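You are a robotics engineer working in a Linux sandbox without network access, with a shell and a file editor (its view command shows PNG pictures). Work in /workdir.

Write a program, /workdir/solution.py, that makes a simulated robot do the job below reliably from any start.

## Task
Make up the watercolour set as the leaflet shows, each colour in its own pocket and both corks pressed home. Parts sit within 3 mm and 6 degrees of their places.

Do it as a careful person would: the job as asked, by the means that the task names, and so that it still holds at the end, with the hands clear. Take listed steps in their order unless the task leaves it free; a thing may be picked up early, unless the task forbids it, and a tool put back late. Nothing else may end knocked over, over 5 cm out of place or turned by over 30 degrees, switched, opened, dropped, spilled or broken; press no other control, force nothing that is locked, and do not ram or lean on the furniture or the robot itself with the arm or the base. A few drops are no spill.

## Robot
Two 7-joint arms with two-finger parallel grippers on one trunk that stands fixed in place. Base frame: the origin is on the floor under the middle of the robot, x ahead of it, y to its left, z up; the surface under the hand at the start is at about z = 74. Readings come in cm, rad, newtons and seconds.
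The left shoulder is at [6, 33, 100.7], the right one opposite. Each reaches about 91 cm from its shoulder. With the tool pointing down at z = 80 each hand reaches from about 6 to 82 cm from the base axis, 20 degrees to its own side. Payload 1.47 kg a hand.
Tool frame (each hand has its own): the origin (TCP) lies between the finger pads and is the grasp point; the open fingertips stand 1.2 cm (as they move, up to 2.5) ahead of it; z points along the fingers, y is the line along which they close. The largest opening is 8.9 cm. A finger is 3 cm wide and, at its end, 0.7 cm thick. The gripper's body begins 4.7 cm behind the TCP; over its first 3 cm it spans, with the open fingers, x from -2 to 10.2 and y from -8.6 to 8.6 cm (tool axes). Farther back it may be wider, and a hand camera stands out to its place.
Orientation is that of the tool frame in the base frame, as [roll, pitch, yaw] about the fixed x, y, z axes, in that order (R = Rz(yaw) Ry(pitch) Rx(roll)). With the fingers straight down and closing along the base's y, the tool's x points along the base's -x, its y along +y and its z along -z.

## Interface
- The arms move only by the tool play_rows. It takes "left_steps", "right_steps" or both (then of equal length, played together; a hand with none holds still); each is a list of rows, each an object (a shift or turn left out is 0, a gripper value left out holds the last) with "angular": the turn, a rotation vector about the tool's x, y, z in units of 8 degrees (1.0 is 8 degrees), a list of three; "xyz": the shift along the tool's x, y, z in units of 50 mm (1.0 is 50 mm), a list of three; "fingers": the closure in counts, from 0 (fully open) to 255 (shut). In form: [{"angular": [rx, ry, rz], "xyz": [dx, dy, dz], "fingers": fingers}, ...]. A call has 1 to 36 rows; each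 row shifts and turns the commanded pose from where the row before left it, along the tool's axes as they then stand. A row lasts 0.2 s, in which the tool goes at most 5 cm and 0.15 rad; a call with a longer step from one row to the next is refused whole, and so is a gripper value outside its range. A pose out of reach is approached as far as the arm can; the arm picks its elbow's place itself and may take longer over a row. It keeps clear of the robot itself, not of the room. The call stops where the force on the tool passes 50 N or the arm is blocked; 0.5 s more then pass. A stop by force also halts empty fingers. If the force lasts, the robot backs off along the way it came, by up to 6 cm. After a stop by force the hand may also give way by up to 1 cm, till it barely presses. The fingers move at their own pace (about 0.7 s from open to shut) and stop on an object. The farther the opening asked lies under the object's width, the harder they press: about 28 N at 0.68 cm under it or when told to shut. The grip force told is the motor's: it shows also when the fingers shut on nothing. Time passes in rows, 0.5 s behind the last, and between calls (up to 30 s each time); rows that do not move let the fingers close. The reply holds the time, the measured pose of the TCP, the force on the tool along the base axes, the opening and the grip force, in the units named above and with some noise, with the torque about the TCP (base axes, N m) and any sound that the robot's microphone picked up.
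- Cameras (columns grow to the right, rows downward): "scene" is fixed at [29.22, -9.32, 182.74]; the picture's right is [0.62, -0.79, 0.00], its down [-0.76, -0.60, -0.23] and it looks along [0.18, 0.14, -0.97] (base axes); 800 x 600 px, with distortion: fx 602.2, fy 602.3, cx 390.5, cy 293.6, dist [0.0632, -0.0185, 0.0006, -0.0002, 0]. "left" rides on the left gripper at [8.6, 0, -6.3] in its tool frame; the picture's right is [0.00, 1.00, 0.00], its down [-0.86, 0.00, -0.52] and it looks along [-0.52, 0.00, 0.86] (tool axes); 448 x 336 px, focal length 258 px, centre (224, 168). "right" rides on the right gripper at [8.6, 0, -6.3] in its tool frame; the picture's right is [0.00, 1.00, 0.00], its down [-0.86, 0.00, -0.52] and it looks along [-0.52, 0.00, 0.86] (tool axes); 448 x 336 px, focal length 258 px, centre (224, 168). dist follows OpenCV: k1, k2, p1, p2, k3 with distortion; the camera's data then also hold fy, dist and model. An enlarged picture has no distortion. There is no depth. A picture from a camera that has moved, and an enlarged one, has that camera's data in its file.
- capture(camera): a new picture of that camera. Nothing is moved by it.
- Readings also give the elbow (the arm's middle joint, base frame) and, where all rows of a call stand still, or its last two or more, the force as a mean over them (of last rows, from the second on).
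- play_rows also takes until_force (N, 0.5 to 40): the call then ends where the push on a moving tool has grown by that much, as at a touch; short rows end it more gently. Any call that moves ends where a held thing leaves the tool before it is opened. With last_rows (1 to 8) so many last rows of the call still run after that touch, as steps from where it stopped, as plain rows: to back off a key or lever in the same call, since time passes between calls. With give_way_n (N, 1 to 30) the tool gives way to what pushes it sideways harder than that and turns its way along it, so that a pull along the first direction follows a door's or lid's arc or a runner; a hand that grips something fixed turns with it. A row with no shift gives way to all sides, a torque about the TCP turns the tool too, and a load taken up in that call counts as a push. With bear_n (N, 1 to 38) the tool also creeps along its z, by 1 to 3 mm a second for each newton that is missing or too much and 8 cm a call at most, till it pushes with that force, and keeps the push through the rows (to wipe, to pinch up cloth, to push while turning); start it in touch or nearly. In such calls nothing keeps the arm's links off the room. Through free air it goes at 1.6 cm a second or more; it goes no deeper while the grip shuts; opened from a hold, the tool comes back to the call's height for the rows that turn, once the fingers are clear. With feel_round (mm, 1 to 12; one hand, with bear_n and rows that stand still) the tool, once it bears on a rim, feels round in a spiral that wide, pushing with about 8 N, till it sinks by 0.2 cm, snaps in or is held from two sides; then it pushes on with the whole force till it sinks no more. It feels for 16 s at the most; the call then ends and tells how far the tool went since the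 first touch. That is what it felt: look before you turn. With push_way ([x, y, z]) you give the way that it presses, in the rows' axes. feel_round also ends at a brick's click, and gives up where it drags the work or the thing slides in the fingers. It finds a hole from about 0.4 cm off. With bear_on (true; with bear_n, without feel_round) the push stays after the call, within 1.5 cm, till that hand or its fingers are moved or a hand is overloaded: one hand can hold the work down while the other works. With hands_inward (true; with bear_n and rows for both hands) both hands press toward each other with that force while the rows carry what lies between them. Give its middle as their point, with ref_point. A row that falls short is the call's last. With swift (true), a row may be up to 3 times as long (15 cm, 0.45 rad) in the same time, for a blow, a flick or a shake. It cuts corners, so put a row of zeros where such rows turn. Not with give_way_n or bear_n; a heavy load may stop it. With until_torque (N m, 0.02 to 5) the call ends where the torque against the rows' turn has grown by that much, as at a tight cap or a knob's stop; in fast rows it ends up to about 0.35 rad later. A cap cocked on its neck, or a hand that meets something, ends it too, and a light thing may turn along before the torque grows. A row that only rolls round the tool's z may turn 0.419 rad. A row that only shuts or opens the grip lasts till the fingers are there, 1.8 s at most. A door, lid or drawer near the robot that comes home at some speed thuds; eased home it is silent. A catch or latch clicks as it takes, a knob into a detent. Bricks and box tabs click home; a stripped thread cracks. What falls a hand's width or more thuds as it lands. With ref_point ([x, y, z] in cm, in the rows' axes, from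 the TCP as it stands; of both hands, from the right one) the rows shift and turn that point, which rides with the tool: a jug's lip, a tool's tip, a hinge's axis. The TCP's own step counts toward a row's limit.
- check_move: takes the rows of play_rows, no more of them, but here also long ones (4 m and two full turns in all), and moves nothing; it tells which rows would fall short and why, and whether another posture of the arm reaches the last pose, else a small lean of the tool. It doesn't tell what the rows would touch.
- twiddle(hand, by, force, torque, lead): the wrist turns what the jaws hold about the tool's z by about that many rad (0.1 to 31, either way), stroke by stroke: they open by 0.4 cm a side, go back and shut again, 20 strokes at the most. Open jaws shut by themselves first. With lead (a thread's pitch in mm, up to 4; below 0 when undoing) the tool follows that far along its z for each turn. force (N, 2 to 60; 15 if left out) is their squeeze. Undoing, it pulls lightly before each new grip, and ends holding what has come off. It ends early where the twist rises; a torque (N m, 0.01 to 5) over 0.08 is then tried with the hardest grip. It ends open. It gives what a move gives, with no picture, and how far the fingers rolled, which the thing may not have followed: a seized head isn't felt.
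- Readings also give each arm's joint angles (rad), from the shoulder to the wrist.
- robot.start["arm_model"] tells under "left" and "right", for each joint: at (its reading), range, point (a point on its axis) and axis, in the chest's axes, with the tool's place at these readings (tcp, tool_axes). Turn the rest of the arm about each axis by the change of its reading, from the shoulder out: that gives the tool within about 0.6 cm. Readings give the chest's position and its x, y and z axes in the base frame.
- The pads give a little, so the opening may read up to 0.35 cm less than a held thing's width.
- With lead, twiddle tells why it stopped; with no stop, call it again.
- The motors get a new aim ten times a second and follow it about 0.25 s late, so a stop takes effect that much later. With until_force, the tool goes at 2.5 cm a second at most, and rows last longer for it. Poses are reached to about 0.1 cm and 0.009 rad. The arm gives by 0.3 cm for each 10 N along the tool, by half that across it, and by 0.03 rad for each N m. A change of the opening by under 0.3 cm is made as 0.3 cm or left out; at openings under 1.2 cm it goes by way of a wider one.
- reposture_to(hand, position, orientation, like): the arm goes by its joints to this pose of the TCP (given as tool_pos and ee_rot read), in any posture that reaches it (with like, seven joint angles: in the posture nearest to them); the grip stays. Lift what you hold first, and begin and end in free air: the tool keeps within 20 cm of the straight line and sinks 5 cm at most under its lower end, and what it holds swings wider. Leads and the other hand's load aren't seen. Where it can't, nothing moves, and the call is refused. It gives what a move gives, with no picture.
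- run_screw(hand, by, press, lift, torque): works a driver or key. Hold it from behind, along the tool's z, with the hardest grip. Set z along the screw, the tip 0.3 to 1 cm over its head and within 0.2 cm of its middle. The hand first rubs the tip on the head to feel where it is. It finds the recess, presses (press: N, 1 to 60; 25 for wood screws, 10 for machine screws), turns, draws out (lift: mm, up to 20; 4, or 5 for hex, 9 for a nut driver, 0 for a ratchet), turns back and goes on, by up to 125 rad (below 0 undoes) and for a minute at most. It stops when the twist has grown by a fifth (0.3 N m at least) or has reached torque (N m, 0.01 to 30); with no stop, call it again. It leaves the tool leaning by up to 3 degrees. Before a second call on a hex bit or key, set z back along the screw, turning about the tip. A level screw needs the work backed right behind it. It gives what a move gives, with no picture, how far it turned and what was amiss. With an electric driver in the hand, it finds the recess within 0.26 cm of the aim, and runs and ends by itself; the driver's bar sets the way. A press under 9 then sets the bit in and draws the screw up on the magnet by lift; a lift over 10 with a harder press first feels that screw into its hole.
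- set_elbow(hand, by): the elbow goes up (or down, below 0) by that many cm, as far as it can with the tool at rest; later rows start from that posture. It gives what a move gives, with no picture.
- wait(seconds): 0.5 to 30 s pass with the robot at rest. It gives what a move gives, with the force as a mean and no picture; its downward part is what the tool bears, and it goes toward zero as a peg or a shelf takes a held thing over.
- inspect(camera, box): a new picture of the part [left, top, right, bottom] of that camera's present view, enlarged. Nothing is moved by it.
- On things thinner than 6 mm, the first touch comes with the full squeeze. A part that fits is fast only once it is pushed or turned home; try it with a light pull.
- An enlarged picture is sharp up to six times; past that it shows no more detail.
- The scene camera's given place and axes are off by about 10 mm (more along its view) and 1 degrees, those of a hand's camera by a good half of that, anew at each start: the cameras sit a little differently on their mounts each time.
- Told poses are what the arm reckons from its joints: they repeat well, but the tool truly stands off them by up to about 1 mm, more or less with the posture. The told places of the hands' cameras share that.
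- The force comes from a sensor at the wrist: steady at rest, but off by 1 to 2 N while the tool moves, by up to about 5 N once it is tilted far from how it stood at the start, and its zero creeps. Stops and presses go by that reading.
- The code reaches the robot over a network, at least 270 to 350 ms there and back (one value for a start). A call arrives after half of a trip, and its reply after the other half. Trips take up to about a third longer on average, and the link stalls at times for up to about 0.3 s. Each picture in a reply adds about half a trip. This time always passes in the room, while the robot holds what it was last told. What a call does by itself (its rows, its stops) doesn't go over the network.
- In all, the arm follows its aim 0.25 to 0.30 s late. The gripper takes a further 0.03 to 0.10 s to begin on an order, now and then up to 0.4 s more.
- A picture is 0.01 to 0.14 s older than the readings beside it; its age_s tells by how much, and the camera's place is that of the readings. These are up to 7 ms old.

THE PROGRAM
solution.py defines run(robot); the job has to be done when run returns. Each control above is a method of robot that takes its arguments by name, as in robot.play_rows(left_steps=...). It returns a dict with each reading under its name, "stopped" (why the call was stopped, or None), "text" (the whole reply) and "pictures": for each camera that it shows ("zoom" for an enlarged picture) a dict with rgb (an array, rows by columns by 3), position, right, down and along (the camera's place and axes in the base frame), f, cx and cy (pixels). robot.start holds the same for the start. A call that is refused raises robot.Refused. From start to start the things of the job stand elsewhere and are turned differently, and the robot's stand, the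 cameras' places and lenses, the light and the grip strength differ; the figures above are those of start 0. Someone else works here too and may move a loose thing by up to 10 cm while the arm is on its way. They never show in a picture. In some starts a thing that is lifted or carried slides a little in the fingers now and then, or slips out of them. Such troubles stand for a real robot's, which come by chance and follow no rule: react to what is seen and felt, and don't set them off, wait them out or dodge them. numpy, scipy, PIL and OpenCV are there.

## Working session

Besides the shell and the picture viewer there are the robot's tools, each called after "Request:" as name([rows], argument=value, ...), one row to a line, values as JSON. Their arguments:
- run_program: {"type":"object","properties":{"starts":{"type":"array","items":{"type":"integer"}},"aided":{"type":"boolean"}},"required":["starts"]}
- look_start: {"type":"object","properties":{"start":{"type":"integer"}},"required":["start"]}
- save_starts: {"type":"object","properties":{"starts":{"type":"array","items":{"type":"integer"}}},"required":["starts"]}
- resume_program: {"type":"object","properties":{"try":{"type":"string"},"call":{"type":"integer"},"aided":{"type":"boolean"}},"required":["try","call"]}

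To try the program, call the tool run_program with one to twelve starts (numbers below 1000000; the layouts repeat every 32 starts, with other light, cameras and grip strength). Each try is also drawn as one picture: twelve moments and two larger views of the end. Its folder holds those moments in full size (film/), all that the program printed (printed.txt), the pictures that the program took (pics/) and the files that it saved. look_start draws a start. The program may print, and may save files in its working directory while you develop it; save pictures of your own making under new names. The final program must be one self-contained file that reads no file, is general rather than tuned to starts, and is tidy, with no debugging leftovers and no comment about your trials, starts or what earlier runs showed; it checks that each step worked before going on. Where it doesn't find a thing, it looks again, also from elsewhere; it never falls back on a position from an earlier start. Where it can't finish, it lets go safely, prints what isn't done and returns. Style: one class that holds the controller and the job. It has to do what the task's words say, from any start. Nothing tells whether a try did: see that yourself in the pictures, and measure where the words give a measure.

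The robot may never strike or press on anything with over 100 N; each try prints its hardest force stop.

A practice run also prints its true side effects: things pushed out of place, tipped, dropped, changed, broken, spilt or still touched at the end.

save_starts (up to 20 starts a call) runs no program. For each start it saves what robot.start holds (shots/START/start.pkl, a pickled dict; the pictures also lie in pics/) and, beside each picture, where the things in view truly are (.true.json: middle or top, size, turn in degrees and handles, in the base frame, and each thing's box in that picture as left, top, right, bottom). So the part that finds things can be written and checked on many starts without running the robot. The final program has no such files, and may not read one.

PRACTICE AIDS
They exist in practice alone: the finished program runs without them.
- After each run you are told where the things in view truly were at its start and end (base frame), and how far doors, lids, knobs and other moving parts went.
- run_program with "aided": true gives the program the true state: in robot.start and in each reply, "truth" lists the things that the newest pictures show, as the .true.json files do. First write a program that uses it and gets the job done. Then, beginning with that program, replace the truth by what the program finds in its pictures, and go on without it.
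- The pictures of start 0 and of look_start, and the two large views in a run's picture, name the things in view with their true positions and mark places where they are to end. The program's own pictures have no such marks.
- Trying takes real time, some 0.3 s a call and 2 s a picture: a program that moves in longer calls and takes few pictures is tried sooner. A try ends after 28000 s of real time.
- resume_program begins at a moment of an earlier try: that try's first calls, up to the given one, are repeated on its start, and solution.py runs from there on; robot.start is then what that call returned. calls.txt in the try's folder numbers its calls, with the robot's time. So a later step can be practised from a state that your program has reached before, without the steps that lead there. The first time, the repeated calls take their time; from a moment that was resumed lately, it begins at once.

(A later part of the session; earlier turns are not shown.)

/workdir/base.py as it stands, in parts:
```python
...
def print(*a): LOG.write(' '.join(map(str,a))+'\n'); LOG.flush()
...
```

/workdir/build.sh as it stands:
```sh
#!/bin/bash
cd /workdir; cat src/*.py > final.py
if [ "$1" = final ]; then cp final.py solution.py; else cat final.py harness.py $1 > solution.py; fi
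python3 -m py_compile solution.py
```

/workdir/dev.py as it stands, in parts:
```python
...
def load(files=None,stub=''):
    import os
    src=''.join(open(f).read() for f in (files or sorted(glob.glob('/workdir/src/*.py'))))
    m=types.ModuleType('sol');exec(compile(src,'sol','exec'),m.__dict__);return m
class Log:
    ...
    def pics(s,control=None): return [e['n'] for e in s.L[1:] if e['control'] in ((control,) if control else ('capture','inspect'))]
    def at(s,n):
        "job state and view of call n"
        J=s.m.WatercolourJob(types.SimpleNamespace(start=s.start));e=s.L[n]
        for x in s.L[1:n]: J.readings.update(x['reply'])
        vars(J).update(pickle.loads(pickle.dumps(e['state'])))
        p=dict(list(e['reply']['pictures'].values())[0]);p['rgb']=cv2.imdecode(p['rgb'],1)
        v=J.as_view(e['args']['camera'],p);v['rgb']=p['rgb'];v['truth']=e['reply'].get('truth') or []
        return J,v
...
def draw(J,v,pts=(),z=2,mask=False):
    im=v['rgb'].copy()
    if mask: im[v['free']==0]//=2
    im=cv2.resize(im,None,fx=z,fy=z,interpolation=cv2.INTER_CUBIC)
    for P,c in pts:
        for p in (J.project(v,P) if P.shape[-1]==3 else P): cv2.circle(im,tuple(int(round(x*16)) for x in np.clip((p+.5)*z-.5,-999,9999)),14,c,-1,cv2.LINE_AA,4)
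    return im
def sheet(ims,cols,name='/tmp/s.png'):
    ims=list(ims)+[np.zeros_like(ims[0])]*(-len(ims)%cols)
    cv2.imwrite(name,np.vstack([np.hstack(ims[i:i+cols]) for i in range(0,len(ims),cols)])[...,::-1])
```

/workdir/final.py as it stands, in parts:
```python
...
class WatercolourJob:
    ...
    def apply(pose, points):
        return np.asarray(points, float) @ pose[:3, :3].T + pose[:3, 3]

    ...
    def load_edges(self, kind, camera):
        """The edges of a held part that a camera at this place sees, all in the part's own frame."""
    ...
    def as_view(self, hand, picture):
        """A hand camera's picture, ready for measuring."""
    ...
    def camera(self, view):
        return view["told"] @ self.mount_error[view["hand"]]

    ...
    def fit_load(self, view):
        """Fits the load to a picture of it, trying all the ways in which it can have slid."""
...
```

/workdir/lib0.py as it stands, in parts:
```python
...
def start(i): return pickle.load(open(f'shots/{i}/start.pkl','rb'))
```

Request:
run_program(starts=[217,220,222,203,213,200,201,208,209,219,221,196])

```text
start 217: the program ran to its end; ended at 630 s after 296 calls; force stops 0; side effects: none; picture: runs/030_start217/film.png
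truly, at the start (base frame, cm): beech paint block middle [62.2, 3.9, 76.1], turned -96.0 degrees; yellow paint pan middle [57.6, 26.1, 74.9], turned -113.0 degrees; orange paint pan middle [42.8, 40.3, 74.9], turned -96.0 degrees; red paint pan middle [74.3, 5.9, 74.9], turned 85.0 degrees; pink paint pan middle [67.5, 55.6, 74.9], turned 105.0 degrees; purple paint pan middle [41.5, 12.1, 74.9], turned 168.0 degrees; blue paint pan middle [44.4, 33.8, 74.9], turned -174.0 degrees; green paint pan middle [45.9, 26.2, 74.9], turned 61.0 degrees; black paint pan middle [50.9, 50.0, 74.9], turned 123.0 degrees; teal water jar middle [76.0, -13.3, 76.0], turned -111.0 degrees; grey water jar middle [71.6, -22.2, 76.0], turned 136.0 degrees; mixing dish middle [45.3, -7.7, 74.9], turned 38.0 degrees; wash brush middle [60.6, -17.9, 80.9], turned -95.0 degrees; cork stopper middle [52.4, -30.0, 75.0], turned -139.0 degrees; cork stopper middle [62.5, -27.6, 75.0], turned 2.0 degrees; drilled brush block middle [60.6, -17.9, 75.5], turned -95.0 degrees
truly, at the end (base frame, cm): beech paint block middle [62.3, 3.9, 76.1], turned -96.0 degrees; yellow paint pan middle [66.8, 15.0, 76.7], turned 84.0 degrees; orange paint pan middle [66.5, 11.1, 76.7], turned 84.0 degrees; red paint pan middle [66.0, 7.1, 76.7], turned 84.0 degrees; pink paint pan middle [65.6, 3.1, 76.7], turned -96.0 degrees; purple paint pan middle [60.1, 15.7, 76.7], turned -96.0 degrees; blue paint pan middle [59.7, 11.8, 76.7], turned 85.0 degrees; green paint pan middle [59.3, 7.8, 76.7], turned -96.0 degrees; black paint pan middle [58.9, 3.8, 76.7], turned 84.0 degrees; teal water jar middle [65.3, -2.0, 77.8], turned -54.0 degrees; grey water jar middle [64.7, -8.0, 77.8], turned -179.0 degrees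; mixing dish middle [58.0, -2.2, 76.7], turned 51.0 degrees; wash brush middle [57.4, -8.1, 82.1], turned -85.0 degrees; cork stopper middle [65.3, -2.0, 80.0], turned -108.0 degrees; cork stopper middle [64.7, -8.0, 80.0], turned 34.0 degrees
The set is made up.

start 220: the program ran to its end; ended at 525 s after 256 calls; force stops 0; side effects: none; picture: runs/030_start220/film.png
truly, at the start (base frame, cm): beech paint block middle [60.0, -1.4, 76.1], turned -87.0 degrees; yellow paint pan middle [78.4, 14.1, 74.9], turned 171.0 degrees; orange paint pan middle [61.2, 38.8, 74.9], turned 146.0 degrees; red paint pan middle [47.4, 20.4, 74.9], turned -69.0 degrees; pink paint pan middle [48.2, 50.5, 74.9], turned 125.0 degrees; purple paint pan middle [71.8, -5.1, 74.9], turned -126.0 degrees; blue paint pan middle [53.4, 39.2, 74.9], turned 74.0 degrees; green paint pan middle [41.4, 21.1, 74.9], turned 4.0 degrees; black paint pan middle [61.5, 17.8, 74.9], turned -130.0 degrees; teal water jar middle [67.1, -27.1, 76.0], turned -156.0 degrees; grey water jar middle [42.6, 2.5, 76.0], turned 119.0 degrees; mixing dish middle [46.4, -5.8, 74.9], turned 44.0 degrees; wash brush middle [73.7, -16.5, 80.9], turned -60.0 degrees; cork stopper middle [41.7, -34.7, 75.0], turned 43.0 degrees; cork stopper middle [65.2, -36.9, 75.0], turned 170.0 degrees; drilled brush block middle [73.7, -16.5, 75.5], turned -60.0 degrees
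truly, at the end (base frame, cm): beech paint block middle [60.0, -1.4, 76.1], turned -87.0 degrees; yellow paint pan middle [62.9, 10.4, 76.7], turned 93.0 degrees; orange paint pan middle [63.1, 6.3, 76.7], turned 93.0 degrees; red paint pan middle [63.3, 2.3, 76.7], turned -87.0 degrees; pink paint pan middle [63.5, -1.6, 76.7], turned 93.0 degrees; purple paint pan middle [56.0, 10.0, 76.7], turned -87.0 degrees; blue paint pan middle [56.2, 6.0, 76.7], turned -87.0 degrees; green paint pan middle [56.4, 2.0, 76.7], turned -87.0 degrees; black paint pan middle [56.6, -2.0, 76.7], turned 93.0 degrees; teal water jar middle [63.9, -6.8, 77.8], turned -107.0 degrees; grey water jar middle [64.2, -12.8, 77.8], turned 124.0 degrees; mixing dish middle [56.7, -7.9, 76.7], turned 67.0 degrees; wash brush middle [57.0, -14.0, 82.1], turned -53.0 degrees; cork stopper middle [64.2, -12.8, 80.0], turned 50.0 degrees; cork stopper middle [63.9, -6.8, 80.0], turned -162.0 degrees
The set is made up.

start 222: the program ran to its end; ended at 613 s after 300 calls; force stops 0; side effects: none; picture: runs/030_start222/film.png
truly, at the start (base frame, cm): beech paint block middle [67.7, -9.8, 76.1], turned -93.0 degrees; yellow paint pan middle [53.2, -7.0, 74.9], turned -44.0 degrees; orange paint pan middle [62.4, 9.6, 74.9], turned -108.0 degrees; red paint pan middle [67.8, 30.0, 74.9], turned -151.0 degrees; pink paint pan middle [62.4, 15.5, 74.9], turned -94.0 degrees; purple paint pan middle [53.9, -14.9, 74.9], turned 154.0 degrees; blue paint pan middle [45.4, -13.5, 74.9], turned -1.0 degrees; green paint pan middle [77.2, 36.3, 74.9], turned 141.0 degrees; black paint pan middle [59.7, 29.2, 74.9], turned -93.0 degrees; teal water jar middle [81.9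, -27.5, 76.0], turned -170.0 degrees; grey water jar middle [53.5, -24.4, 76.0], turned -17.0 degrees; mixing dish middle [72.5, -59.3, 74.9], turned 86.0 degrees; wash brush middle [61.6, -33.5, 80.9], turned -53.0 degrees; cork stopper middle [79.0, -16.6, 75.0], turned -168.0 degrees; cork stopper middle [52.2, -36.8, 75.0], turned -164.0 degrees; drilled brush block middle [61.6, -33.5, 75.5], turned -53.0 degrees
truly, at the end (base frame, cm): beech paint block middle [67.7, -9.8, 76.1], turned -93.0 degrees; yellow paint pan middle [71.7, 1.6, 76.7], turned -93.0 degrees; orange paint pan middle [71.5, -2.4, 76.7], turned -93.0 degrees; red paint pan middle [71.2, -6.4, 76.7], turned -93.0 degrees; pink paint pan middle [71.1, -10.4, 76.7], turned -93.0 degrees; purple paint pan middle [65.0, 2.0, 76.7], turned 87.0 degrees; blue paint pan middle [64.7, -2.0, 76.7], turned 87.0 degrees; green paint pan middle [64.5, -6.0, 76.7], turned 87.0 degrees; black paint pan middle [64.3, -10.0, 76.7], turned -93.0 degrees; teal water jar middle [71.0, -15.5, 77.8], turned -173.0 degrees; grey water jar middle [70.7, -21.5, 77.8], turned 28.0 degrees; mixing dish middle [63.8, -16.0, 76.7], turned 154.0 degrees; wash brush middle [63.5, -22.0, 82.1], turned -42.0 degrees; cork stopper middle [70.7, -21.5, 80.0], turned -171.0 degrees; cork stopper middle [71.0, -15.5, 80.0], turned -144.0 degrees; drilled brush block middle [61.7, -33.2, 75.5], turned -53.0 degrees
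The set is made up.

start 203: the program ran to its end; ended at 623 s after 325 calls; force stops 0; side effects: none; picture: runs/030_start203/film.png
truly, at the start (base frame, cm): beech paint block middle [67.7, -6.5, 76.1], turned -94.0 degrees; yellow paint pan middle [65.1, 39.4, 74.9], turned -82.0 degrees; orange paint pan middle [69.5, 31.6, 74.9], turned -116.0 degrees; red paint pan middle [55.9, -17.8, 74.9], turned -109.0 degrees; pink paint pan middle [61.5, 19.0, 74.9], turned -65.0 degrees; purple paint pan middle [61.3, 32.3, 74.9], turned 161.0 degrees; blue paint pan middle [64.6, 12.1, 74.9], turned 81.0 degrees; green paint pan middle [54.0, 9.7, 74.9], turned 30.0 degrees; black paint pan middle [58.5, 43.8, 74.9], turned -57.0 degrees; teal water jar middle [58.9, -36.4, 76.0], turned 93.0 degrees; grey water jar middle [55.0, -6.3, 76.0], turned -16.0 degrees; mixing dish middle [56.3, -47.2, 74.9], turned -159.0 degrees; wash brush middle [78.2, -33.1, 80.9], turned -104.0 degrees; cork stopper middle [48.2, 7.5, 75.0], turned 163.0 degrees; cork stopper middle [83.0, -16.6, 75.0], turned 151.0 degrees
truly, at the end (base frame, cm): beech paint block middle [67.8, -6.5, 76.1], turned -94.0 degrees; yellow paint pan middle [72.0, 4.9, 76.7], turned -94.0 degrees; orange paint pan middle [71.7, 0.9, 76.7], turned 86.0 degrees; red paint pan middle [71.5, -3.1, 76.7], turned -94.0 degrees; pink paint pan middle [71.1, -7.2, 76.7], turned -93.0 degrees; purple paint pan middle [65.2, 5.2, 76.7], turned 86.0 degrees; blue paint pan middle [64.9, 1.3, 76.7], turned 87.0 degrees; green paint pan middle [64.7, -2.7, 76.7], turned -94.0 degrees; black paint pan middle [64.4, -6.7, 76.7], turned -94.0 degrees; teal water jar middle [71.1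, -12.3, 77.8], turned 144.0 degrees; grey water jar middle [70.7, -18.3, 77.8], turned -2.0 degrees; mixing dish middle [63.8, -12.7, 76.7], turned -96.0 degrees; wash brush middle [63.4, -18.6, 82.1], turned -88.0 degrees; cork stopper middle [71.1, -12.3, 80.0], turned 137.0 degrees; cork stopper middle [70.7, -18.3, 80.0], turned 151.0 degrees
The set is made up.

start 213: the program ran to its end; ended at 622 s after 292 calls; force stops 0; side effects: none; picture: runs/030_start213/film.png
truly, at the start (base frame, cm): beech paint block middle [68.6, -10.9, 76.1], turned -87.0 degrees; yellow paint pan middle [54.9, -5.1, 74.9], turned -122.0 degrees; orange paint pan middle [78.5, 21.3, 74.9], turned -63.0 degrees; red paint pan middle [61.8, 9.8, 74.9], turned 120.0 degrees; pink paint pan middle [52.3, 37.0, 74.9], turned -80.0 degrees; purple paint pan middle [47.4, 22.1, 74.9], turned -41.0 degrees; blue paint pan middle [65.4, 28.7, 74.9], turned 83.0 degrees; green paint pan middle [82.2, 3.2, 74.9], turned 105.0 degrees; black paint pan middle [48.5, 27.9, 74.9], turned -117.0 degrees; teal water jar middle [63.3, -33.7, 76.0], turned -87.0 degrees; grey water jar middle [66.5, -48.0, 76.0], turned 167.0 degrees; mixing dish middle [55.9, -12.3, 74.9], turned 16.0 degrees; wash brush middle [74.9, -37.7, 80.9], turned -120.0 degrees; cork stopper middle [62.0, -39.1, 75.0], turned -93.0 degrees; cork stopper middle [50.6, -19.5, 75.0], turned 153.0 degrees
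truly, at the end (base frame, cm): beech paint block middle [68.7, -10.9, 76.1], turned -87.0 degrees; yellow paint pan middle [71.5, 0.9, 76.7], turned -87.0 degrees; orange paint pan middle [71.7, -3.1, 76.7], turned -87.0 degrees; red paint pan middle [71.9, -7.1, 76.7], turned 93.0 degrees; pink paint pan middle [72.1, -11.1, 76.7], turned -87.0 degrees; purple paint pan middle [64.8, 0.5, 76.7], turned -87.0 degrees; blue paint pan middle [64.9, -3.5, 76.7], turned -87.0 degrees; green paint pan middle [65.1, -7.5, 76.7], turned 93.0 degrees; black paint pan middle [65.4, -11.5, 76.7], turned -87.0 degrees; teal water jar middle [72.6, -16.3, 77.8], turned -133.0 degrees; grey water jar middle [72.9, -22.3, 77.8], turned -125.0 degrees; mixing dish middle [65.5, -17.4, 76.7], turned 53.0 degrees; wash brush middle [65.7, -23.5, 82.1], turned -107.0 degrees; cork stopper middle [72.6, -16.3, 80.0], turned -72.0 degrees; cork stopper middle [72.9, -22.3, 80.0], turned 145.0 degrees; drilled brush block middle [74.9, -38.1, 75.5], turned -120.0 degrees
The set is made up.

start 200: the program ran to its end; ended at 597 s after 292 calls; force stops 0; side effects: none; picture: runs/030_start200/film.png
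truly, at the start (base frame, cm): beech paint block middle [59.7, -1.7, 76.1], turned -178.0 degrees; yellow paint pan middle [43.3, 12.2, 74.9], turned 52.0 degrees; orange paint pan middle [45.3, 24.2, 74.9], turned -59.0 degrees; red paint pan middle [64.3, 13.2, 74.9], turned -25.0 degrees; pink paint pan middle [48.9, 55.1, 74.9], turned 73.0 degrees; purple paint pan middle [54.5, 26.1, 74.9], turned -138.0 degrees; blue paint pan middle [50.2, 15.4, 74.9], turned 85.0 degrees; green paint pan middle [59.5, 49.9, 74.9], turned -115.0 degrees; black paint pan middle [60.4, 26.9, 74.9], turned -87.0 degrees; teal water jar middle [57.5, -35.6, 76.0], turned -123.0 degrees; grey water jar middle [90.8, -11.6, 76.0], turned 26.0 degrees; mixing dish middle [53.9, -25.0, 74.9], turned -26.0 degrees; wash brush middle [66.8, -15.6, 80.9], turned -66.0 degrees; cork stopper middle [67.4, -29.3, 75.0], turned -114.0 degrees; cork stopper middle [43.1, -19.4, 75.0], turned -108.0 degrees; drilled brush block middle [66.8, -15.6, 75.5], turned -66.0 degrees
truly, at the end (base frame, cm): beech paint block middle [59.7, -1.7, 76.1], turned -178.0 degrees; yellow paint pan middle [71.5, -4.6, 76.7], turned 2.0 degrees; orange paint pan middle [67.5, -4.8, 76.7], turned -178.0 degrees; red paint pan middle [63.5, -4.9, 76.7], turned 3.0 degrees; pink paint pan middle [59.5, -5.1, 76.7], turned 2.0 degrees; purple paint pan middle [71.2, 2.2, 76.7], turned -178.0 degrees; blue paint pan middle [67.2, 2.0, 76.7], turned -178.0 degrees; green paint pan middle [63.2, 1.8, 76.7], turned -178.0 degrees; black paint pan middle [59.2, 1.7, 76.7], turned 3.0 degrees; teal water jar middle [54.3, -5.5, 77.8], turned -91.0 degrees; grey water jar middle [48.3, -5.7, 77.8], turned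 9.0 degrees; mixing dish middle [53.2, 1.6, 76.7], turned 16.0 degrees; wash brush middle [47.1, 1.4, 82.1], turned -42.0 degrees; cork stopper middle [54.3, -5.5, 80.0], turned -89.0 degrees; cork stopper middle [48.3, -5.7, 80.0], turned -95.0 degrees
The set is made up.

start 201: the program ran to its end; ended at 632 s after 294 calls; force stops 0; side effects: none; picture: runs/030_start201/film.png
truly, at the start (base frame, cm): beech paint block middle [68.0, 2.8, 76.1], turned 88.0 degrees; yellow paint pan middle [55.9, -2.1, 74.9], turned 8.0 degrees; orange paint pan middle [39.2, 5.7, 74.9], turned -107.0 degrees; red paint pan middle [60.0, 34.2, 74.9], turned -78.0 degrees; pink paint pan middle [45.4, 34.8, 74.9], turned -98.0 degrees; purple paint pan middle [54.3, 3.6, 74.9], turned -71.0 degrees; blue paint pan middle [46.4, 24.7, 74.9], turned -152.0 degrees; green paint pan middle [45.4, 10.9, 74.9], turned -94.0 degrees; black paint pan middle [47.1, 42.8, 74.9], turned 14.0 degrees; teal water jar middle [56.7, -38.7, 76.0], turned -132.0 degrees; grey water jar middle [43.2, -48.7, 76.0], turned -99.0 degrees; mixing dish middle [60.3, -24.2, 74.9], turned -20.0 degrees; wash brush middle [72.8, -25.2, 80.9], turned -120.0 degrees; cork stopper middle [51.4, -11.9, 75.0], turned -150.0 degrees; cork stopper middle [40.1, -12.7, 75.0], turned 85.0 degrees; drilled brush block middle [72.8, -25.2, 75.5], turned -120.0 degrees
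truly, at the end (base frame, cm): beech paint block middle [68.0, 2.8, 76.1], turned 88.0 degrees; yellow paint pan middle [64.2, -8.6, 76.7], turned -92.0 degrees; orange paint pan middle [64.4, -4.7, 76.7], turned -92.0 degrees; red paint pan middle [64.5, -0.7, 76.7], turned -92.0 degrees; pink paint pan middle [64.7, 3.3, 76.7], turned 88.0 degrees; purple paint pan middle [71.0, -8.9, 76.7], turned -92.0 degrees; blue paint pan middle [71.2, -4.9, 76.7], turned -92.0 degrees; green paint pan middle [71.3, -0.9, 76.7], turned -92.0 degrees; black paint pan middle [71.4, 3.1, 76.7], turned -92.0 degrees; teal water jar middle [64.6, 8.6, 77.8], turned -75.0 degrees; grey water jar middle [64.9, 14.5, 77.8], turned -21.0 degrees; mixing dish middle [71.8, 9.0, 76.7], turned 21.0 degrees; wash brush middle [72.1, 15.1, 82.1], turned -90.0 degrees; cork stopper middle [64.6, 8.6, 80.0], turned -154.0 degrees; cork stopper middle [64.9, 14.5, 80.0], turned 135.0 degrees
The set is made up.

start 208: the program ran to its end; ended at 594 s after 285 calls; force stops 0; side effects: none; picture: runs/030_start208/film.png
truly, at the start (base frame, cm): beech paint block middle [63.3, -10.4, 76.1], turned 88.0 degrees; yellow paint pan middle [43.7, 17.5, 74.9], turned -49.0 degrees; orange paint pan middle [62.0, 10.3, 74.9], turned -53.0 degrees; red paint pan middle [54.9, 14.0, 74.9], turned 145.0 degrees; pink paint pan middle [71.1, 11.5, 74.9], turned 39.0 degrees; purple paint pan middle [47.6, -14.3, 74.9], turned 120.0 degrees; blue paint pan middle [54.8, 24.4, 74.9], turned -145.0 degrees; green paint pan middle [47.3, 1.9, 74.9], turned 152.0 degrees; black paint pan middle [72.1, 19.1, 74.9], turned 1.0 degrees; teal water jar middle [53.3, -45.8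, 76.0], turned -10.0 degrees; grey water jar middle [55.5, -34.5, 76.0], turned -106.0 degrees; mixing dish middle [47.9, -23.7, 74.9], turned -162.0 degrees; wash brush middle [77.8, -35.4, 80.9], turned -71.0 degrees; cork stopper middle [62.4, -29.6, 75.0], turned -79.0 degrees; cork stopper middle [62.2, -47.1, 75.0], turned -36.0 degrees; drilled brush block middle [77.8, -35.4, 75.5], turned -71.0 degrees
truly, at the end (base frame, cm): beech paint block middle [63.4, -10.3, 76.1], turned 88.0 degrees; yellow paint pan middle [59.7, -21.8, 76.7], turned -92.0 degrees; orange paint pan middle [59.8, -17.9, 76.7], turned -92.0 degrees; red paint pan middle [59.9, -13.8, 76.7], turned -92.0 degrees; pink paint pan middle [60.0, -9.8, 76.7], turned -92.0 degrees; purple paint pan middle [66.4, -22.0, 76.7], turned 88.0 degrees; blue paint pan middle [66.6, -18.1, 76.7], turned -91.0 degrees; green paint pan middle [66.7, -14.0, 76.7], turned -91.0 degrees; black paint pan middle [66.8, -10.0, 76.7], turned -92.0 degrees; teal water jar middle [60.0, -4.6, 77.8], turned 63.0 degrees; grey water jar middle [60.1, 1.4, 77.8], turned -57.0 degrees; mixing dish middle [67.2, -4.0, 76.7], turned -119.0 degrees; wash brush middle [67.3, 2.0, 82.1], turned -39.0 degrees; cork stopper middle [60.1, 1.4, 80.0], turned -95.0 degrees; cork stopper middle [60.0, -4.6, 80.0], turned 7.0 degrees; drilled brush block middle [77.9, -35.2, 75.5], turned -71.0 degrees
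The set is made up.

start 209: the program ran to its end; ended at 539 s after 260 calls; force stops 0; side effects: none; picture: runs/030_start209/film.png
truly, at the start (base frame, cm): beech paint block middle [61.9, -13.6, 76.1], turned -96.0 degrees; yellow paint pan middle [53.6, 9.1, 74.9], turned -110.0 degrees; orange paint pan middle [66.5, 14.6, 74.9], turned 145.0 degrees; red paint pan middle [39.3, 18.4, 74.9], turned -109.0 degrees; pink paint pan middle [44.1, 28.3, 74.9], turned 9.0 degrees; purple paint pan middle [45.5, 0.4, 74.9], turned -159.0 degrees; blue paint pan middle [52.9, 22.2, 74.9], turned 163.0 degrees; green paint pan middle [59.0, 20.1, 74.9], turned 32.0 degrees; black paint pan middle [43.2, 34.6, 74.9], turned -164.0 degrees; teal water jar middle [48.2, -25.5, 76.0], turned 169.0 degrees; grey water jar middle [46.6, -14.7, 76.0], turned -72.0 degrees; mixing dish middle [38.3, -36.6, 74.9], turned 16.0 degrees; wash brush middle [52.1, -36.7, 80.9], turned -121.0 degrees; cork stopper middle [41.2, -49.9, 75.0], turned -55.0 degrees; cork stopper middle [67.0, -38.3, 75.0], turned 178.0 degrees; drilled brush block middle [52.1, -36.7, 75.5], turned -121.0 degrees
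truly, at the end (base frame, cm): beech paint block middle [61.9, -13.6, 76.1], turned -96.0 degrees; yellow paint pan middle [66.6, -2.5, 76.7], turned -96.0 degrees; orange paint pan middle [66.2, -6.4, 76.7], turned 84.0 degrees; red paint pan middle [65.7, -10.4, 76.7], turned -96.0 degrees; pink paint pan middle [65.3, -14.4, 76.7], turned 83.0 degrees; purple paint pan middle [59.9, -1.7, 76.7], turned -96.0 degrees; blue paint pan middle [59.4, -5.7, 76.7], turned 84.0 degrees; green paint pan middle [59.0, -9.7, 76.7], turned -96.0 degrees; black paint pan middle [58.5, -13.7, 76.7], turned 84.0 degrees; teal water jar middle [65.0, -19.5, 77.8], turned 157.0 degrees; grey water jar middle [64.3, -25.5, 77.8], turned -44.0 degrees; mixing dish middle [57.7, -19.6, 76.7], turned 67.0 degrees; wash brush middle [57.0, -25.5, 82.1], turned -108.0 degrees; cork stopper middle [65.0, -19.5, 80.0], turned -16.0 degrees; cork stopper middle [64.3, -25.5, 80.0], turned 172.0 degrees; drilled brush block middle [52.1, -36.7, 75.5], turned -121.0 degrees
The set is made up.

start 219: the program ran to its end; ended at 568 s after 283 calls; force stops 0; side effects: none; picture: runs/030_start219/film.png
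truly, at the start (base frame, cm): beech paint block middle [56.4, -2.0, 76.1], turned -85.0 degrees; yellow paint pan middle [42.0, 13.3, 74.9], turned -37.0 degrees; orange paint pan middle [37.6, 46.9, 74.9], turned -132.0 degrees; red paint pan middle [41.6, 1.3, 74.9], turned -70.0 degrees; pink paint pan middle [41.0, 22.7, 74.9], turned -26.0 degrees; purple paint pan middle [48.6, 19.1, 74.9], turned 34.0 degrees; blue paint pan middle [65.3, 17.1, 74.9], turned -74.0 degrees; green paint pan middle [38.9, 30.9, 74.9], turned -78.0 degrees; black paint pan middle [45.0, 42.6, 74.9], turned 106.0 degrees; teal water jar middle [44.4, -22.1, 76.0], turned -128.0 degrees; grey water jar middle [37.1, -5.5, 76.0], turned 164.0 degrees; mixing dish middle [35.8, -14.1, 74.9], turned -74.0 degrees; wash brush middle [70.6, -16.0, 80.9], turned -94.0 degrees; cork stopper middle [43.9, -7.4, 75.0], turned -152.0 degrees; cork stopper middle [36.3, -40.7, 75.0], turned -153.0 degrees; drilled brush block middle [70.6, -16.0, 75.5], turned -94.0 degrees
truly, at the end (base frame, cm): beech paint block middle [56.5, -2.0, 76.1], turned -85.0 degrees; yellow paint pan middle [58.8, 9.9, 76.7], turned -85.0 degrees; orange paint pan middle [59.3, 5.9, 76.7], turned 95.0 degrees; red paint pan middle [59.6, 1.9, 76.7], turned -85.0 degrees; pink paint pan middle [59.9, -2.1, 76.7], turned -86.0 degrees; purple paint pan middle [52.1, 9.3, 76.7], turned 95.0 degrees; blue paint pan middle [52.4, 5.3, 76.7], turned -86.0 degrees; green paint pan middle [52.8, 1.3, 76.7], turned -85.0 degrees; black paint pan middle [53.2, -2.7, 76.7], turned 95.0 degrees; teal water jar middle [60.6, -7.3, 77.8], turned -125.0 degrees; grey water jar middle [61.1, -13.2, 77.8], turned 160.0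 degrees; mixing dish middle [53.5, -8.6, 76.7], turned -49.0 degrees; wash brush middle [53.9, -14.6, 82.1], turned -88.0 degrees; cork stopper middle [60.6, -7.3, 80.0], turned -141.0 degrees; cork stopper middle [61.1, -13.2, 80.0], turned -118.0 degrees
The set is made up.

start 221: the program ran to its end; ended at 673 s after 314 calls; force stops 0; side effects: none; picture: runs/030_start221/film.png
truly, at the start (base frame, cm): beech paint block middle [63.9, 0.8, 76.1], turned -87.0 degrees; yellow paint pan middle [62.4, 31.5, 74.9], turned -130.0 degrees; orange paint pan middle [62.2, 48.8, 74.9], turned -106.0 degrees; red paint pan middle [71.3, 29.0, 74.9], turned 34.0 degrees; pink paint pan middle [54.3, 32.3, 74.9], turned 17.0 degrees; purple paint pan middle [45.7, 2.3, 74.9], turned 117.0 degrees; blue paint pan middle [51.1, -6.2, 74.9], turned -107.0 degrees; green paint pan middle [51.0, 22.7, 74.9], turned -130.0 degrees; black paint pan middle [58.1, 25.3, 74.9], turned -130.0 degrees; teal water jar middle [49.1, 14.8, 76.0], turned 172.0 degrees; grey water jar middle [76.6, -2.1, 76.0], turned -43.0 degrees; mixing dish middle [65.8, -43.3, 74.9], turned -149.0 degrees; wash brush middle [60.6, -29.6, 80.9], turned -110.0 degrees; cork stopper middle [55.0, -22.0, 75.0], turned 76.0 degrees; cork stopper middle [51.6, -14.1, 75.0], turned 93.0 degrees; drilled brush block middle [60.6, -29.6, 75.5], turned -110.0 degrees
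truly, at the end (base frame, cm): beech paint block middle [63.9, 0.8, 76.1], turned -87.0 degrees; yellow paint pan middle [66.7, 12.5, 76.7], turned -87.0 degrees; orange paint pan middle [67.0, 8.6, 76.7], turned 92.0 degrees; red paint pan middle [67.2, 4.5, 76.7], turned -87.0 degrees; pink paint pan middle [67.4, 0.5, 76.7], turned -87.0 degrees; purple paint pan middle [60.0, 12.2, 76.7], turned 93.0 degrees; blue paint pan middle [60.2, 8.2, 76.7], turned -87.0 degrees; green paint pan middle [60.3, 4.2, 76.7], turned -87.0 degrees; black paint pan middle [60.5, 0.2, 76.7], turned 93.0 degrees; teal water jar middle [67.8, -4.6, 77.8], turned 134.0 degrees; grey water jar middle [68.1, -10.6, 77.8], turned -17.0 degrees; mixing dish middle [60.6, -5.8, 76.7], turned -89.0 degrees; wash brush middle [60.9, -11.7, 82.1], turned -95.0 degrees; cork stopper middle [68.1, -10.6, 80.0], turned 70.0 degrees; cork stopper middle [67.8, -4.6, 80.0], turned 89.0 degrees; drilled brush block middle [60.6, -29.6, 75.5], turned -110.0 degrees
The set is made up.

start 196: the program ran to its end; ended at 666 s after 316 calls; force stops 0; side effects: none; picture: runs/030_start196/film.png
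truly, at the start (base frame, cm): beech paint block middle [64.4, -7.2, 76.1], turned -177.0 degrees; yellow paint pan middle [74.9, 22.5, 74.9], turned 88.0 degrees; orange paint pan middle [61.9, 21.5, 74.9], turned 95.0 degrees; red paint pan middle [71.1, 4.7, 74.9], turned 64.0 degrees; pink paint pan middle [78.9, 38.3, 74.9], turned 57.0 degrees; purple paint pan middle [43.9, 12.6, 74.9], turned 84.0 degrees; blue paint pan middle [43.3, -7.6, 74.9], turned 18.0 degrees; green paint pan middle [61.2, 31.7, 74.9], turned -150.0 degrees; black paint pan middle [55.7, 9.0, 74.9], turned -57.0 degrees; teal water jar middle [46.1, -34.8, 76.0], turned -37.0 degrees; grey water jar middle [74.5, -32.2, 76.0], turned -117.0 degrees; mixing dish middle [48.9, -52.1, 74.9], turned 120.0 degrees; wash brush middle [65.3, -25.3, 80.9], turned -106.0 degrees; cork stopper middle [54.6, -30.8, 75.0], turned 0.0 degrees; cork stopper middle [72.3, -40.7, 75.0], turned -92.0 degrees; drilled brush block middle [65.3, -25.3, 75.5], turned -106.0 degrees
truly, at the end (base frame, cm): beech paint block middle [64.5, -7.2, 76.1], turned -177.0 degrees; yellow paint pan middle [76.3, -9.9, 76.7], turned 3.0 degrees; orange paint pan middle [72.2, -10.1, 76.7], turned 3.0 degrees; red paint pan middle [68.2, -10.4, 76.7], turned 3.0 degrees; pink paint pan middle [64.2, -10.6, 76.7], turned 3.0 degrees; purple paint pan middle [75.8, -3.1, 76.7], turned 3.0 degrees; blue paint pan middle [71.9, -3.3, 76.7], turned 3.0 degrees; green paint pan middle [67.8, -3.6, 76.7], turned -177.0 degrees; black paint pan middle [63.9, -3.8, 76.7], turned 3.0 degrees; teal water jar middle [59.1, -11.0, 77.8], turned -12.0 degrees; grey water jar middle [53.1, -11.3, 77.8], turned -93.0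 degrees; mixing dish middle [57.9, -3.9, 76.7], turned -156.0 degrees; wash brush middle [51.8, -4.3, 82.1], turned -82.0 degrees; cork stopper middle [59.1, -11.0, 80.0], turned 19.0 degrees; cork stopper middle [53.1, -11.3, 80.0], turned -60.0 degrees; drilled brush block middle [65.3, -25.3, 75.5], turned -106.0 degrees
The set is made up.
```

```bash
cd /workdir; ls runs/030_start203 runs/030_start203/film; head -8 runs/030_start203/calls.txt | cut -c1-250; grep -ciE "left the tool" runs/030_*/calls.txt; grep -hoE "stopped.{0,80}" runs/030_*/calls.txt | sed -E 's/[0-9.]+/N/g' | sort | uniq -c; cat ck.py | head -30
```

```text
runs/030_start203:
calls.txt
film
film.png
pics
printed.txt
solution.py

runs/030_start203/film:
00_0s.png
01_25s.png
02_66s.png
03_100s.png
04_129s.png
05_160s.png
06_202s.png
07_251s.png
08_315s.png
09_418s.png
10_516s.png
11_623s.png
1 2.8 s play_rows
2 7.4 s reposture_to
3 9.1 s play_rows
4 13.6 s reposture_to
5 15.9 s play_rows
6 16.3 s capture
7 18.7 s play_rows
8 19.1 s capture
runs/030_start196/calls.txt:0
runs/030_start200/calls.txt:0
runs/030_start201/calls.txt:0
runs/030_start203/calls.txt:0
runs/030_start208/calls.txt:0
runs/030_start209/calls.txt:0
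runs/030_start213/calls.txt:0
runs/030_start217/calls.txt:0
runs/030_start219/calls.txt:0
runs/030_start220/calls.txt:0
runs/030_start221/calls.txt:0
runs/030_start222/calls.txt:0
"""checks end truth printed in runs/*/ from aided logs is not available unaided: use result text pasted to file"""
```

```bash
cd /workdir; cat > t62.py <<'E'
import sys,glob,re
for d in sorted(glob.glob(f'runs/{sys.argv[1]}_*')):
    L=[l.split() for l in open(d+'/calls.txt')]
    s=''.join({'play_rows':'.','capture':'C','inspect':'I','reposture_to':'R'}.get(l[3],'?') for l in L if len(l)>3)
    i=s.index('C....',20)
    print(d[5:],'survey',s[:i].count('C'),'inspects',s.count('I'))
    for m in re.finditer(r'I',s): pass
    pos=[i]+[m.start() for m in re.finditer('I',s)]+[len(s)]
    for k,(a,b) in enumerate(zip(pos,pos[1:])):
        seg=s[a:b]
        if seg.count('C')!=(3 if k else 1) and b<len(s) or (b==len(s) and seg.count('C')>4): print('   ',k,a+1,seg)
E
python3 t62.py 030; ls runs/030_start203/pics | head -5; cat runs/030_start203/printed.txt
```

```text
030_start196 survey 25 inspects 14
    0 66 C..........C.....
    6 159 IC....C..R.C.......C.C.C.C.C.C.....
030_start200 survey 19 inspects 14
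    9 180 IC....C.C..........R.C.....
030_start201 survey 25 inspects 14
    3 98 IC....C.C.C.C.....
030_start203 survey 18 inspects 16
    14 247 IC............................
    15 277 IC............................
030_start208 survey 18 inspects 14
030_start209 survey 18 inspects 14
030_start213 survey 18 inspects 14
    3 81 IC....C..R.C..........C.....
    6 138 IC.........C.C..........C.....
030_start217 survey 18 inspects 14
    0 46 C.......C.C.C.C.C.C.C.C.C.C.........C.....
    3 116 IC....C.C.C.....
030_start219 survey 19 inspects 14
    5 110 IC....C.C......C.C.C.C.C.C.....
030_start220 survey 18 inspects 14
030_start221 survey 18 inspects 14
    1 52 IC....C.C......C.C.C.C.C.C.....
    2 83 IC....C.C......C.C.C.C.C.C.....
    6 156 IC....C.C......C.C.C.C.C..C.....
030_start222 survey 18 inspects 14
    1 52 IC....C..C......C.C.C.C.C.C.C.....
    4 116 IC....C.C......C.C.C.C.C.C.....
000_left.json
000_left.png
000_right.json
000_right.png
000_scene.json
The set is made up.
```

```bash
cd /workdir; ./build.sh
```

```text
(no output)
```

Request:
run_program(starts=[203], aided=true)

```text
start 203: the program ran to its end; ended at 522 s after 258 calls; force stops 0; side effects: none; picture: runs/031_start203/film.png
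truly, at the start (base frame, cm): beech paint block middle [67.7, -6.5, 76.1], turned -94.0 degrees; yellow paint pan middle [65.1, 39.4, 74.9], turned -82.0 degrees; orange paint pan middle [69.5, 31.6, 74.9], turned -116.0 degrees; red paint pan middle [55.9, -17.8, 74.9], turned -109.0 degrees; pink paint pan middle [61.5, 19.0, 74.9], turned -65.0 degrees; purple paint pan middle [61.3, 32.3, 74.9], turned 161.0 degrees; blue paint pan middle [64.6, 12.1, 74.9], turned 81.0 degrees; green paint pan middle [54.0, 9.7, 74.9], turned 30.0 degrees; black paint pan middle [58.5, 43.8, 74.9], turned -57.0 degrees; teal water jar middle [58.9, -36.4, 76.0], turned 93.0 degrees; grey water jar middle [55.0, -6.3, 76.0], turned -16.0 degrees; mixing dish middle [56.3, -47.2, 74.9], turned -159.0 degrees; wash brush middle [78.2, -33.1, 80.9], turned -104.0 degrees; cork stopper middle [48.2, 7.5, 75.0], turned 163.0 degrees; cork stopper middle [83.0, -16.6, 75.0], turned 151.0 degrees
truly, at the end (base frame, cm): beech paint block middle [67.8, -6.5, 76.1], turned -94.0 degrees; yellow paint pan middle [71.9, 4.8, 76.7], turned -94.0 degrees; orange paint pan middle [71.7, 0.8, 76.7], turned 86.0 degrees; red paint pan middle [71.4, -3.1, 76.7], turned -94.0 degrees; pink paint pan middle [71.1, -7.2, 76.7], turned -94.0 degrees; purple paint pan middle [65.2, 5.3, 76.7], turned 86.0 degrees; blue paint pan middle [64.9, 1.3, 76.7], turned 86.0 degrees; green paint pan middle [64.6, -2.7, 76.7], turned -94.0 degrees; black paint pan middle [64.4, -6.7, 76.7], turned -94.0 degrees; teal water jar middle [71.1, -12.3, 77.8], turned 149.0 degrees; grey water jar middle [70.7, -18.3, 77.8], turned -2.0 degrees; mixing dish middle [63.8, -12.6, 76.7], turned -94.0 degrees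; wash brush middle [63.4, -18.6, 82.1], turned -90.0 degrees; cork stopper middle [71.1, -12.3, 80.0], turned 136.0 degrees; cork stopper middle [70.7, -18.3, 80.0], turned 150.0 degrees
The set is made up.
```

```bash
cd /workdir; ls runs/030_start203/pics/*.png | tail -12; sed -n 238,325p runs/030_start203/calls.txt | awk '{printf "%s:%s%s ", $1,$2,($4=="play_rows"?"":"("$4")")}'; python3 - <<'E'
import cv2,glob,numpy as np
f=sorted(glob.glob('runs/030_start203/pics/*.png'))[-11:-2]
ims=[cv2.resize(cv2.imread(x),(512,384)) for x in f]
for im,x in zip(ims,f): cv2.putText(im,x.split('/')[-1],(5,20),0,.6,(0,255,255),2)
cv2.imwrite('/tmp/s.png',np.vstack([np.hstack(ims[i:i+3]) for i in (0,3,6)]))
E
```

```text
runs/030_start203/pics/274_right.png
runs/030_start203/pics/279_right.png
runs/030_start203/pics/281_right.png
runs/030_start203/pics/288_zoom.png
runs/030_start203/pics/289_right.png
runs/030_start203/pics/319_zoom.png
runs/030_start203/pics/320_right.png
runs/030_start203/pics/351_zoom.png
runs/030_start203/pics/352_right.png
runs/030_start203/pics/362_right.png
runs/030_start203/pics/365_right.png
runs/030_start203/pics/367_right.png
238:478.9 239:479.2(capture) 240:482.6 241:482.9(capture) 242:484.3 243:487.8 244:489.3 245:491.0 246:493.6 247:494.0(inspect) 248:494.8(capture) 249:496.2 250:500.6 251:502.1 252:503.6 253:504.7 254:505.8 255:508.3 256:509.8 257:511.3 258:512.4 259:513.5 260:516.1 261:517.6 262:519.1 263:520.2 264:521.2 265:523.8 266:525.3 267:526.8 268:527.9 269:529.0 270:531.7 271:533.2 272:534.7 273:535.8 274:536.9 275:538.7 276:540.2 277:540.5(inspect) 278:541.4(capture) 279:542.9 280:548.2 281:549.7 282:551.2 283:552.2 284:553.3 285:555.8 286:557.3 287:558.8 288:559.9 289:561.0 290:563.5 291:565.0 292:566.4 293:567.6 294:568.7 295:571.5 296:573.0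 297:574.4 298:575.5 299:576.6 300:579.3 301:580.8 302:582.3 303:583.3 304:584.4 305:586.3 306:587.8 307:588.1(inspect) 308:588.9(capture) 309:590.5 310:595.4 311:596.9 312:598.4 313:599.5 314:600.5 315:604.2 316:605.7 317:607.8 318:608.1(capture) 319:611.0 320:611.3(capture) 321:613.6 322:613.9(capture) 323:618.5 324:620.2 325:622.4(reposture_to) 
```

View /tmp/s.png

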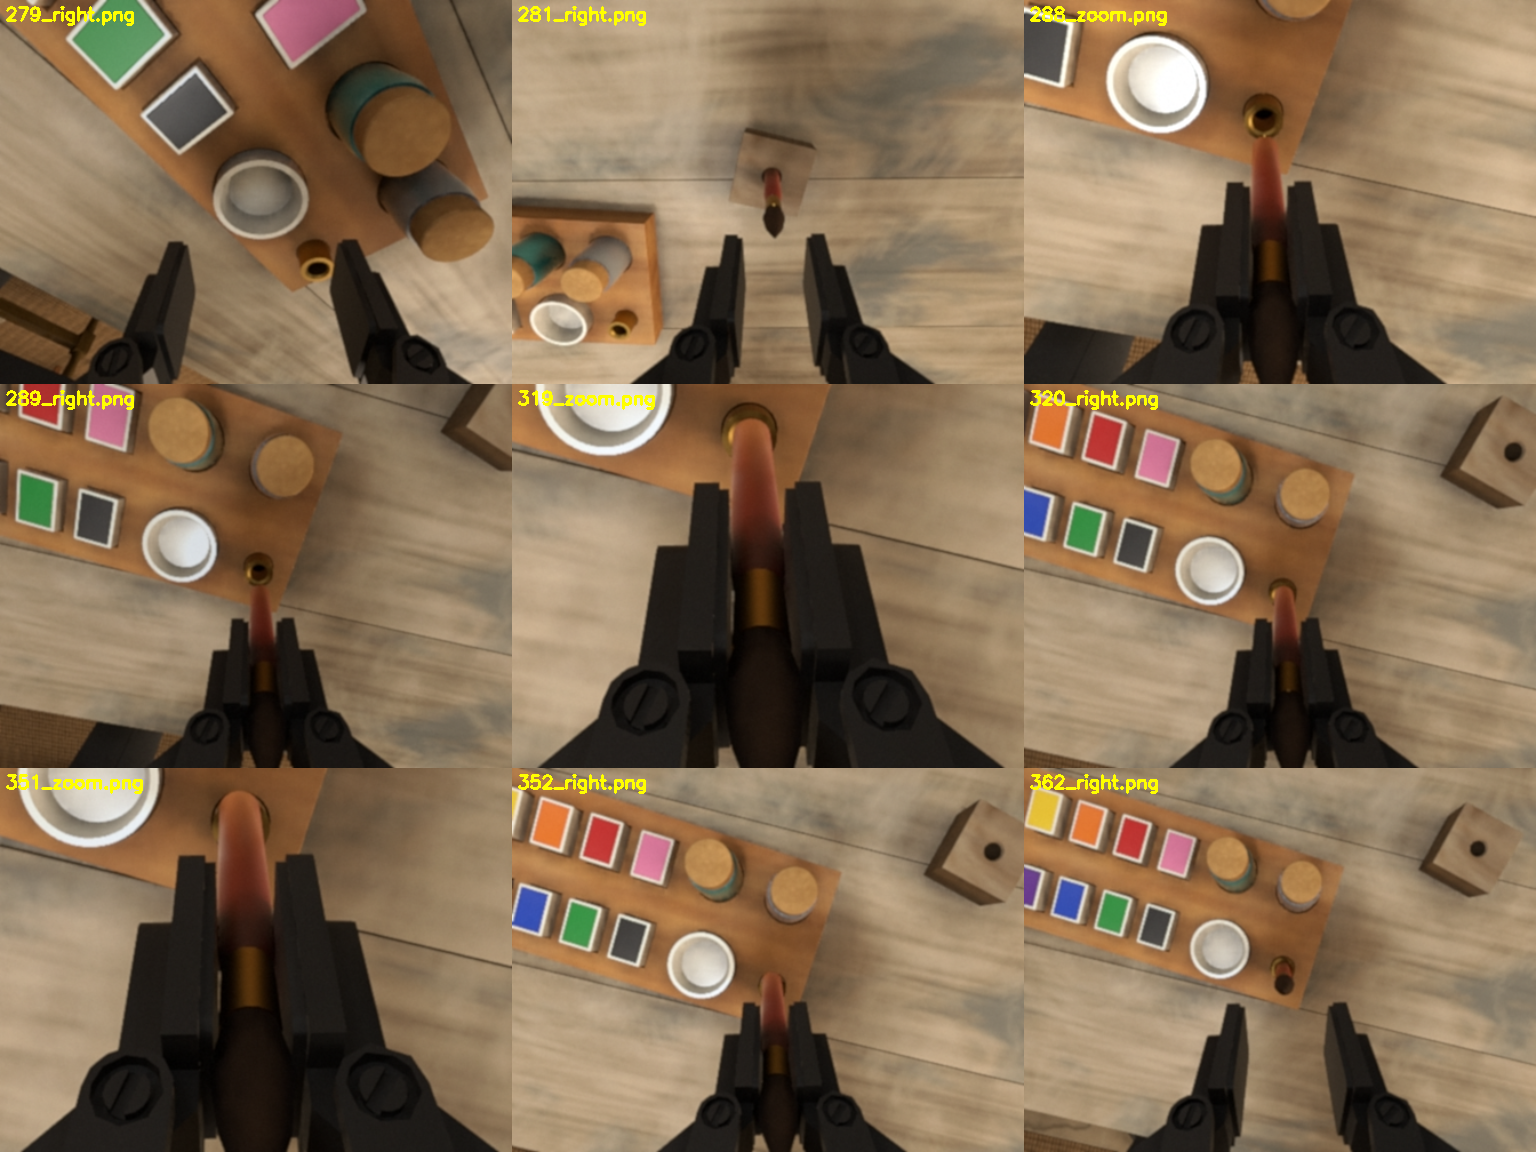

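```bash
cd /workdir; grep -n "brush" runs/031_start203/out.txt | cut -c1-330; cat > t63.py <<'E'
from dev import *
m=load();G=Log('031_start203',m);n=G.pics('inspect')[-1];J,v0=G.at(n)
def pic(name):
    j=json.load(open(f'runs/030_start203/pics/{name}.json'));j['rgb']=cv2.imread(f'runs/030_start203/pics/{name}.png')[...,::-1].copy()
    v=J.as_view('right',j);v['rgb']=j['rgb'];return v
if __name__=='__main__':
  h0=J.held;print('held',h0[1])
  ims=[]
  for name in ('281_right','288_zoom','319_zoom','351_zoom','362_right'):
    v=pic(name);T=v['tool'];print(name,T[:3,3],'tilt',np.degrees(np.arctan2(T[2,0],-T[2,2])))
    if 'zoom' in name:
        ok=J.fit_load(v);I=J.held[1];print('   ',ok,I[:3,3],np.degrees(np.arctan2(I[0,2],-I[2,2])),np.degrees(I[1,2]))
        e=J.load_edges('brush',(np.linalg.inv(T@I)@J.camera(v))[:3,3])
        ims.append(draw(J,v,[(J.apply(T@I,e[:,:3]),(0,255,0))],z=2)[:672,200:700])
  sheet(ims,3)
E
python3 t63.py
```

```text
22:[44 100s] brush None T[78.2, -33.1, 80.9] y-104.0 t0 z[74.6, 87.2]
144:[239 479s] plan brush {cost:0.53 hand:right grasp:{turn:None tilt:0.21 height:6.40 ahead:0.00 width:1.20} play:1.40 heading:-0.00 put_heading:0.25 goal:None}
146:[245 492s]   take brush True 1.19
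147:[245 492s] pick brush True 1.19 (brush <-1.40 0.00 9.06 y-0.0 t12.0>)
150:[250 504s]   lower_in brush True 0.08
152:[253 508s] insert brush True T[63.4, -18.6, 82.1] y-90.0 t0 z[75.8, 88.4]
held [[ 0.98 -0.    0.21 -1.4 ]
 [-0.   -1.    0.    0.  ]
 [ 0.21 -0.   -0.98  9.06]
 [ 0.    0.    0.    1.  ]]
281_right [ 77.68 -33.07  91.61] tilt 11.735212933128306
288_zoom [ 62.93 -18.79  89.83] tilt 11.991750061230716
    True [-2.89 -0.01  9.23] 20.963798444113102 -0.03265729037303417
319_zoom [ 62.32 -19.    90.47] tilt 24.371398083227866
    True [-2.12 -0.03  9.14] 18.061518693932193 -0.059659075372265453
351_zoom [ 62.52 -18.79  90.8 ] tilt 27.244831103802696
    True [-1.64 -0.04  8.19] 14.785145981997537 -0.20181101624735087
362_right [ 61.4  -19.16  93.99] tilt 27.213075075213478
```

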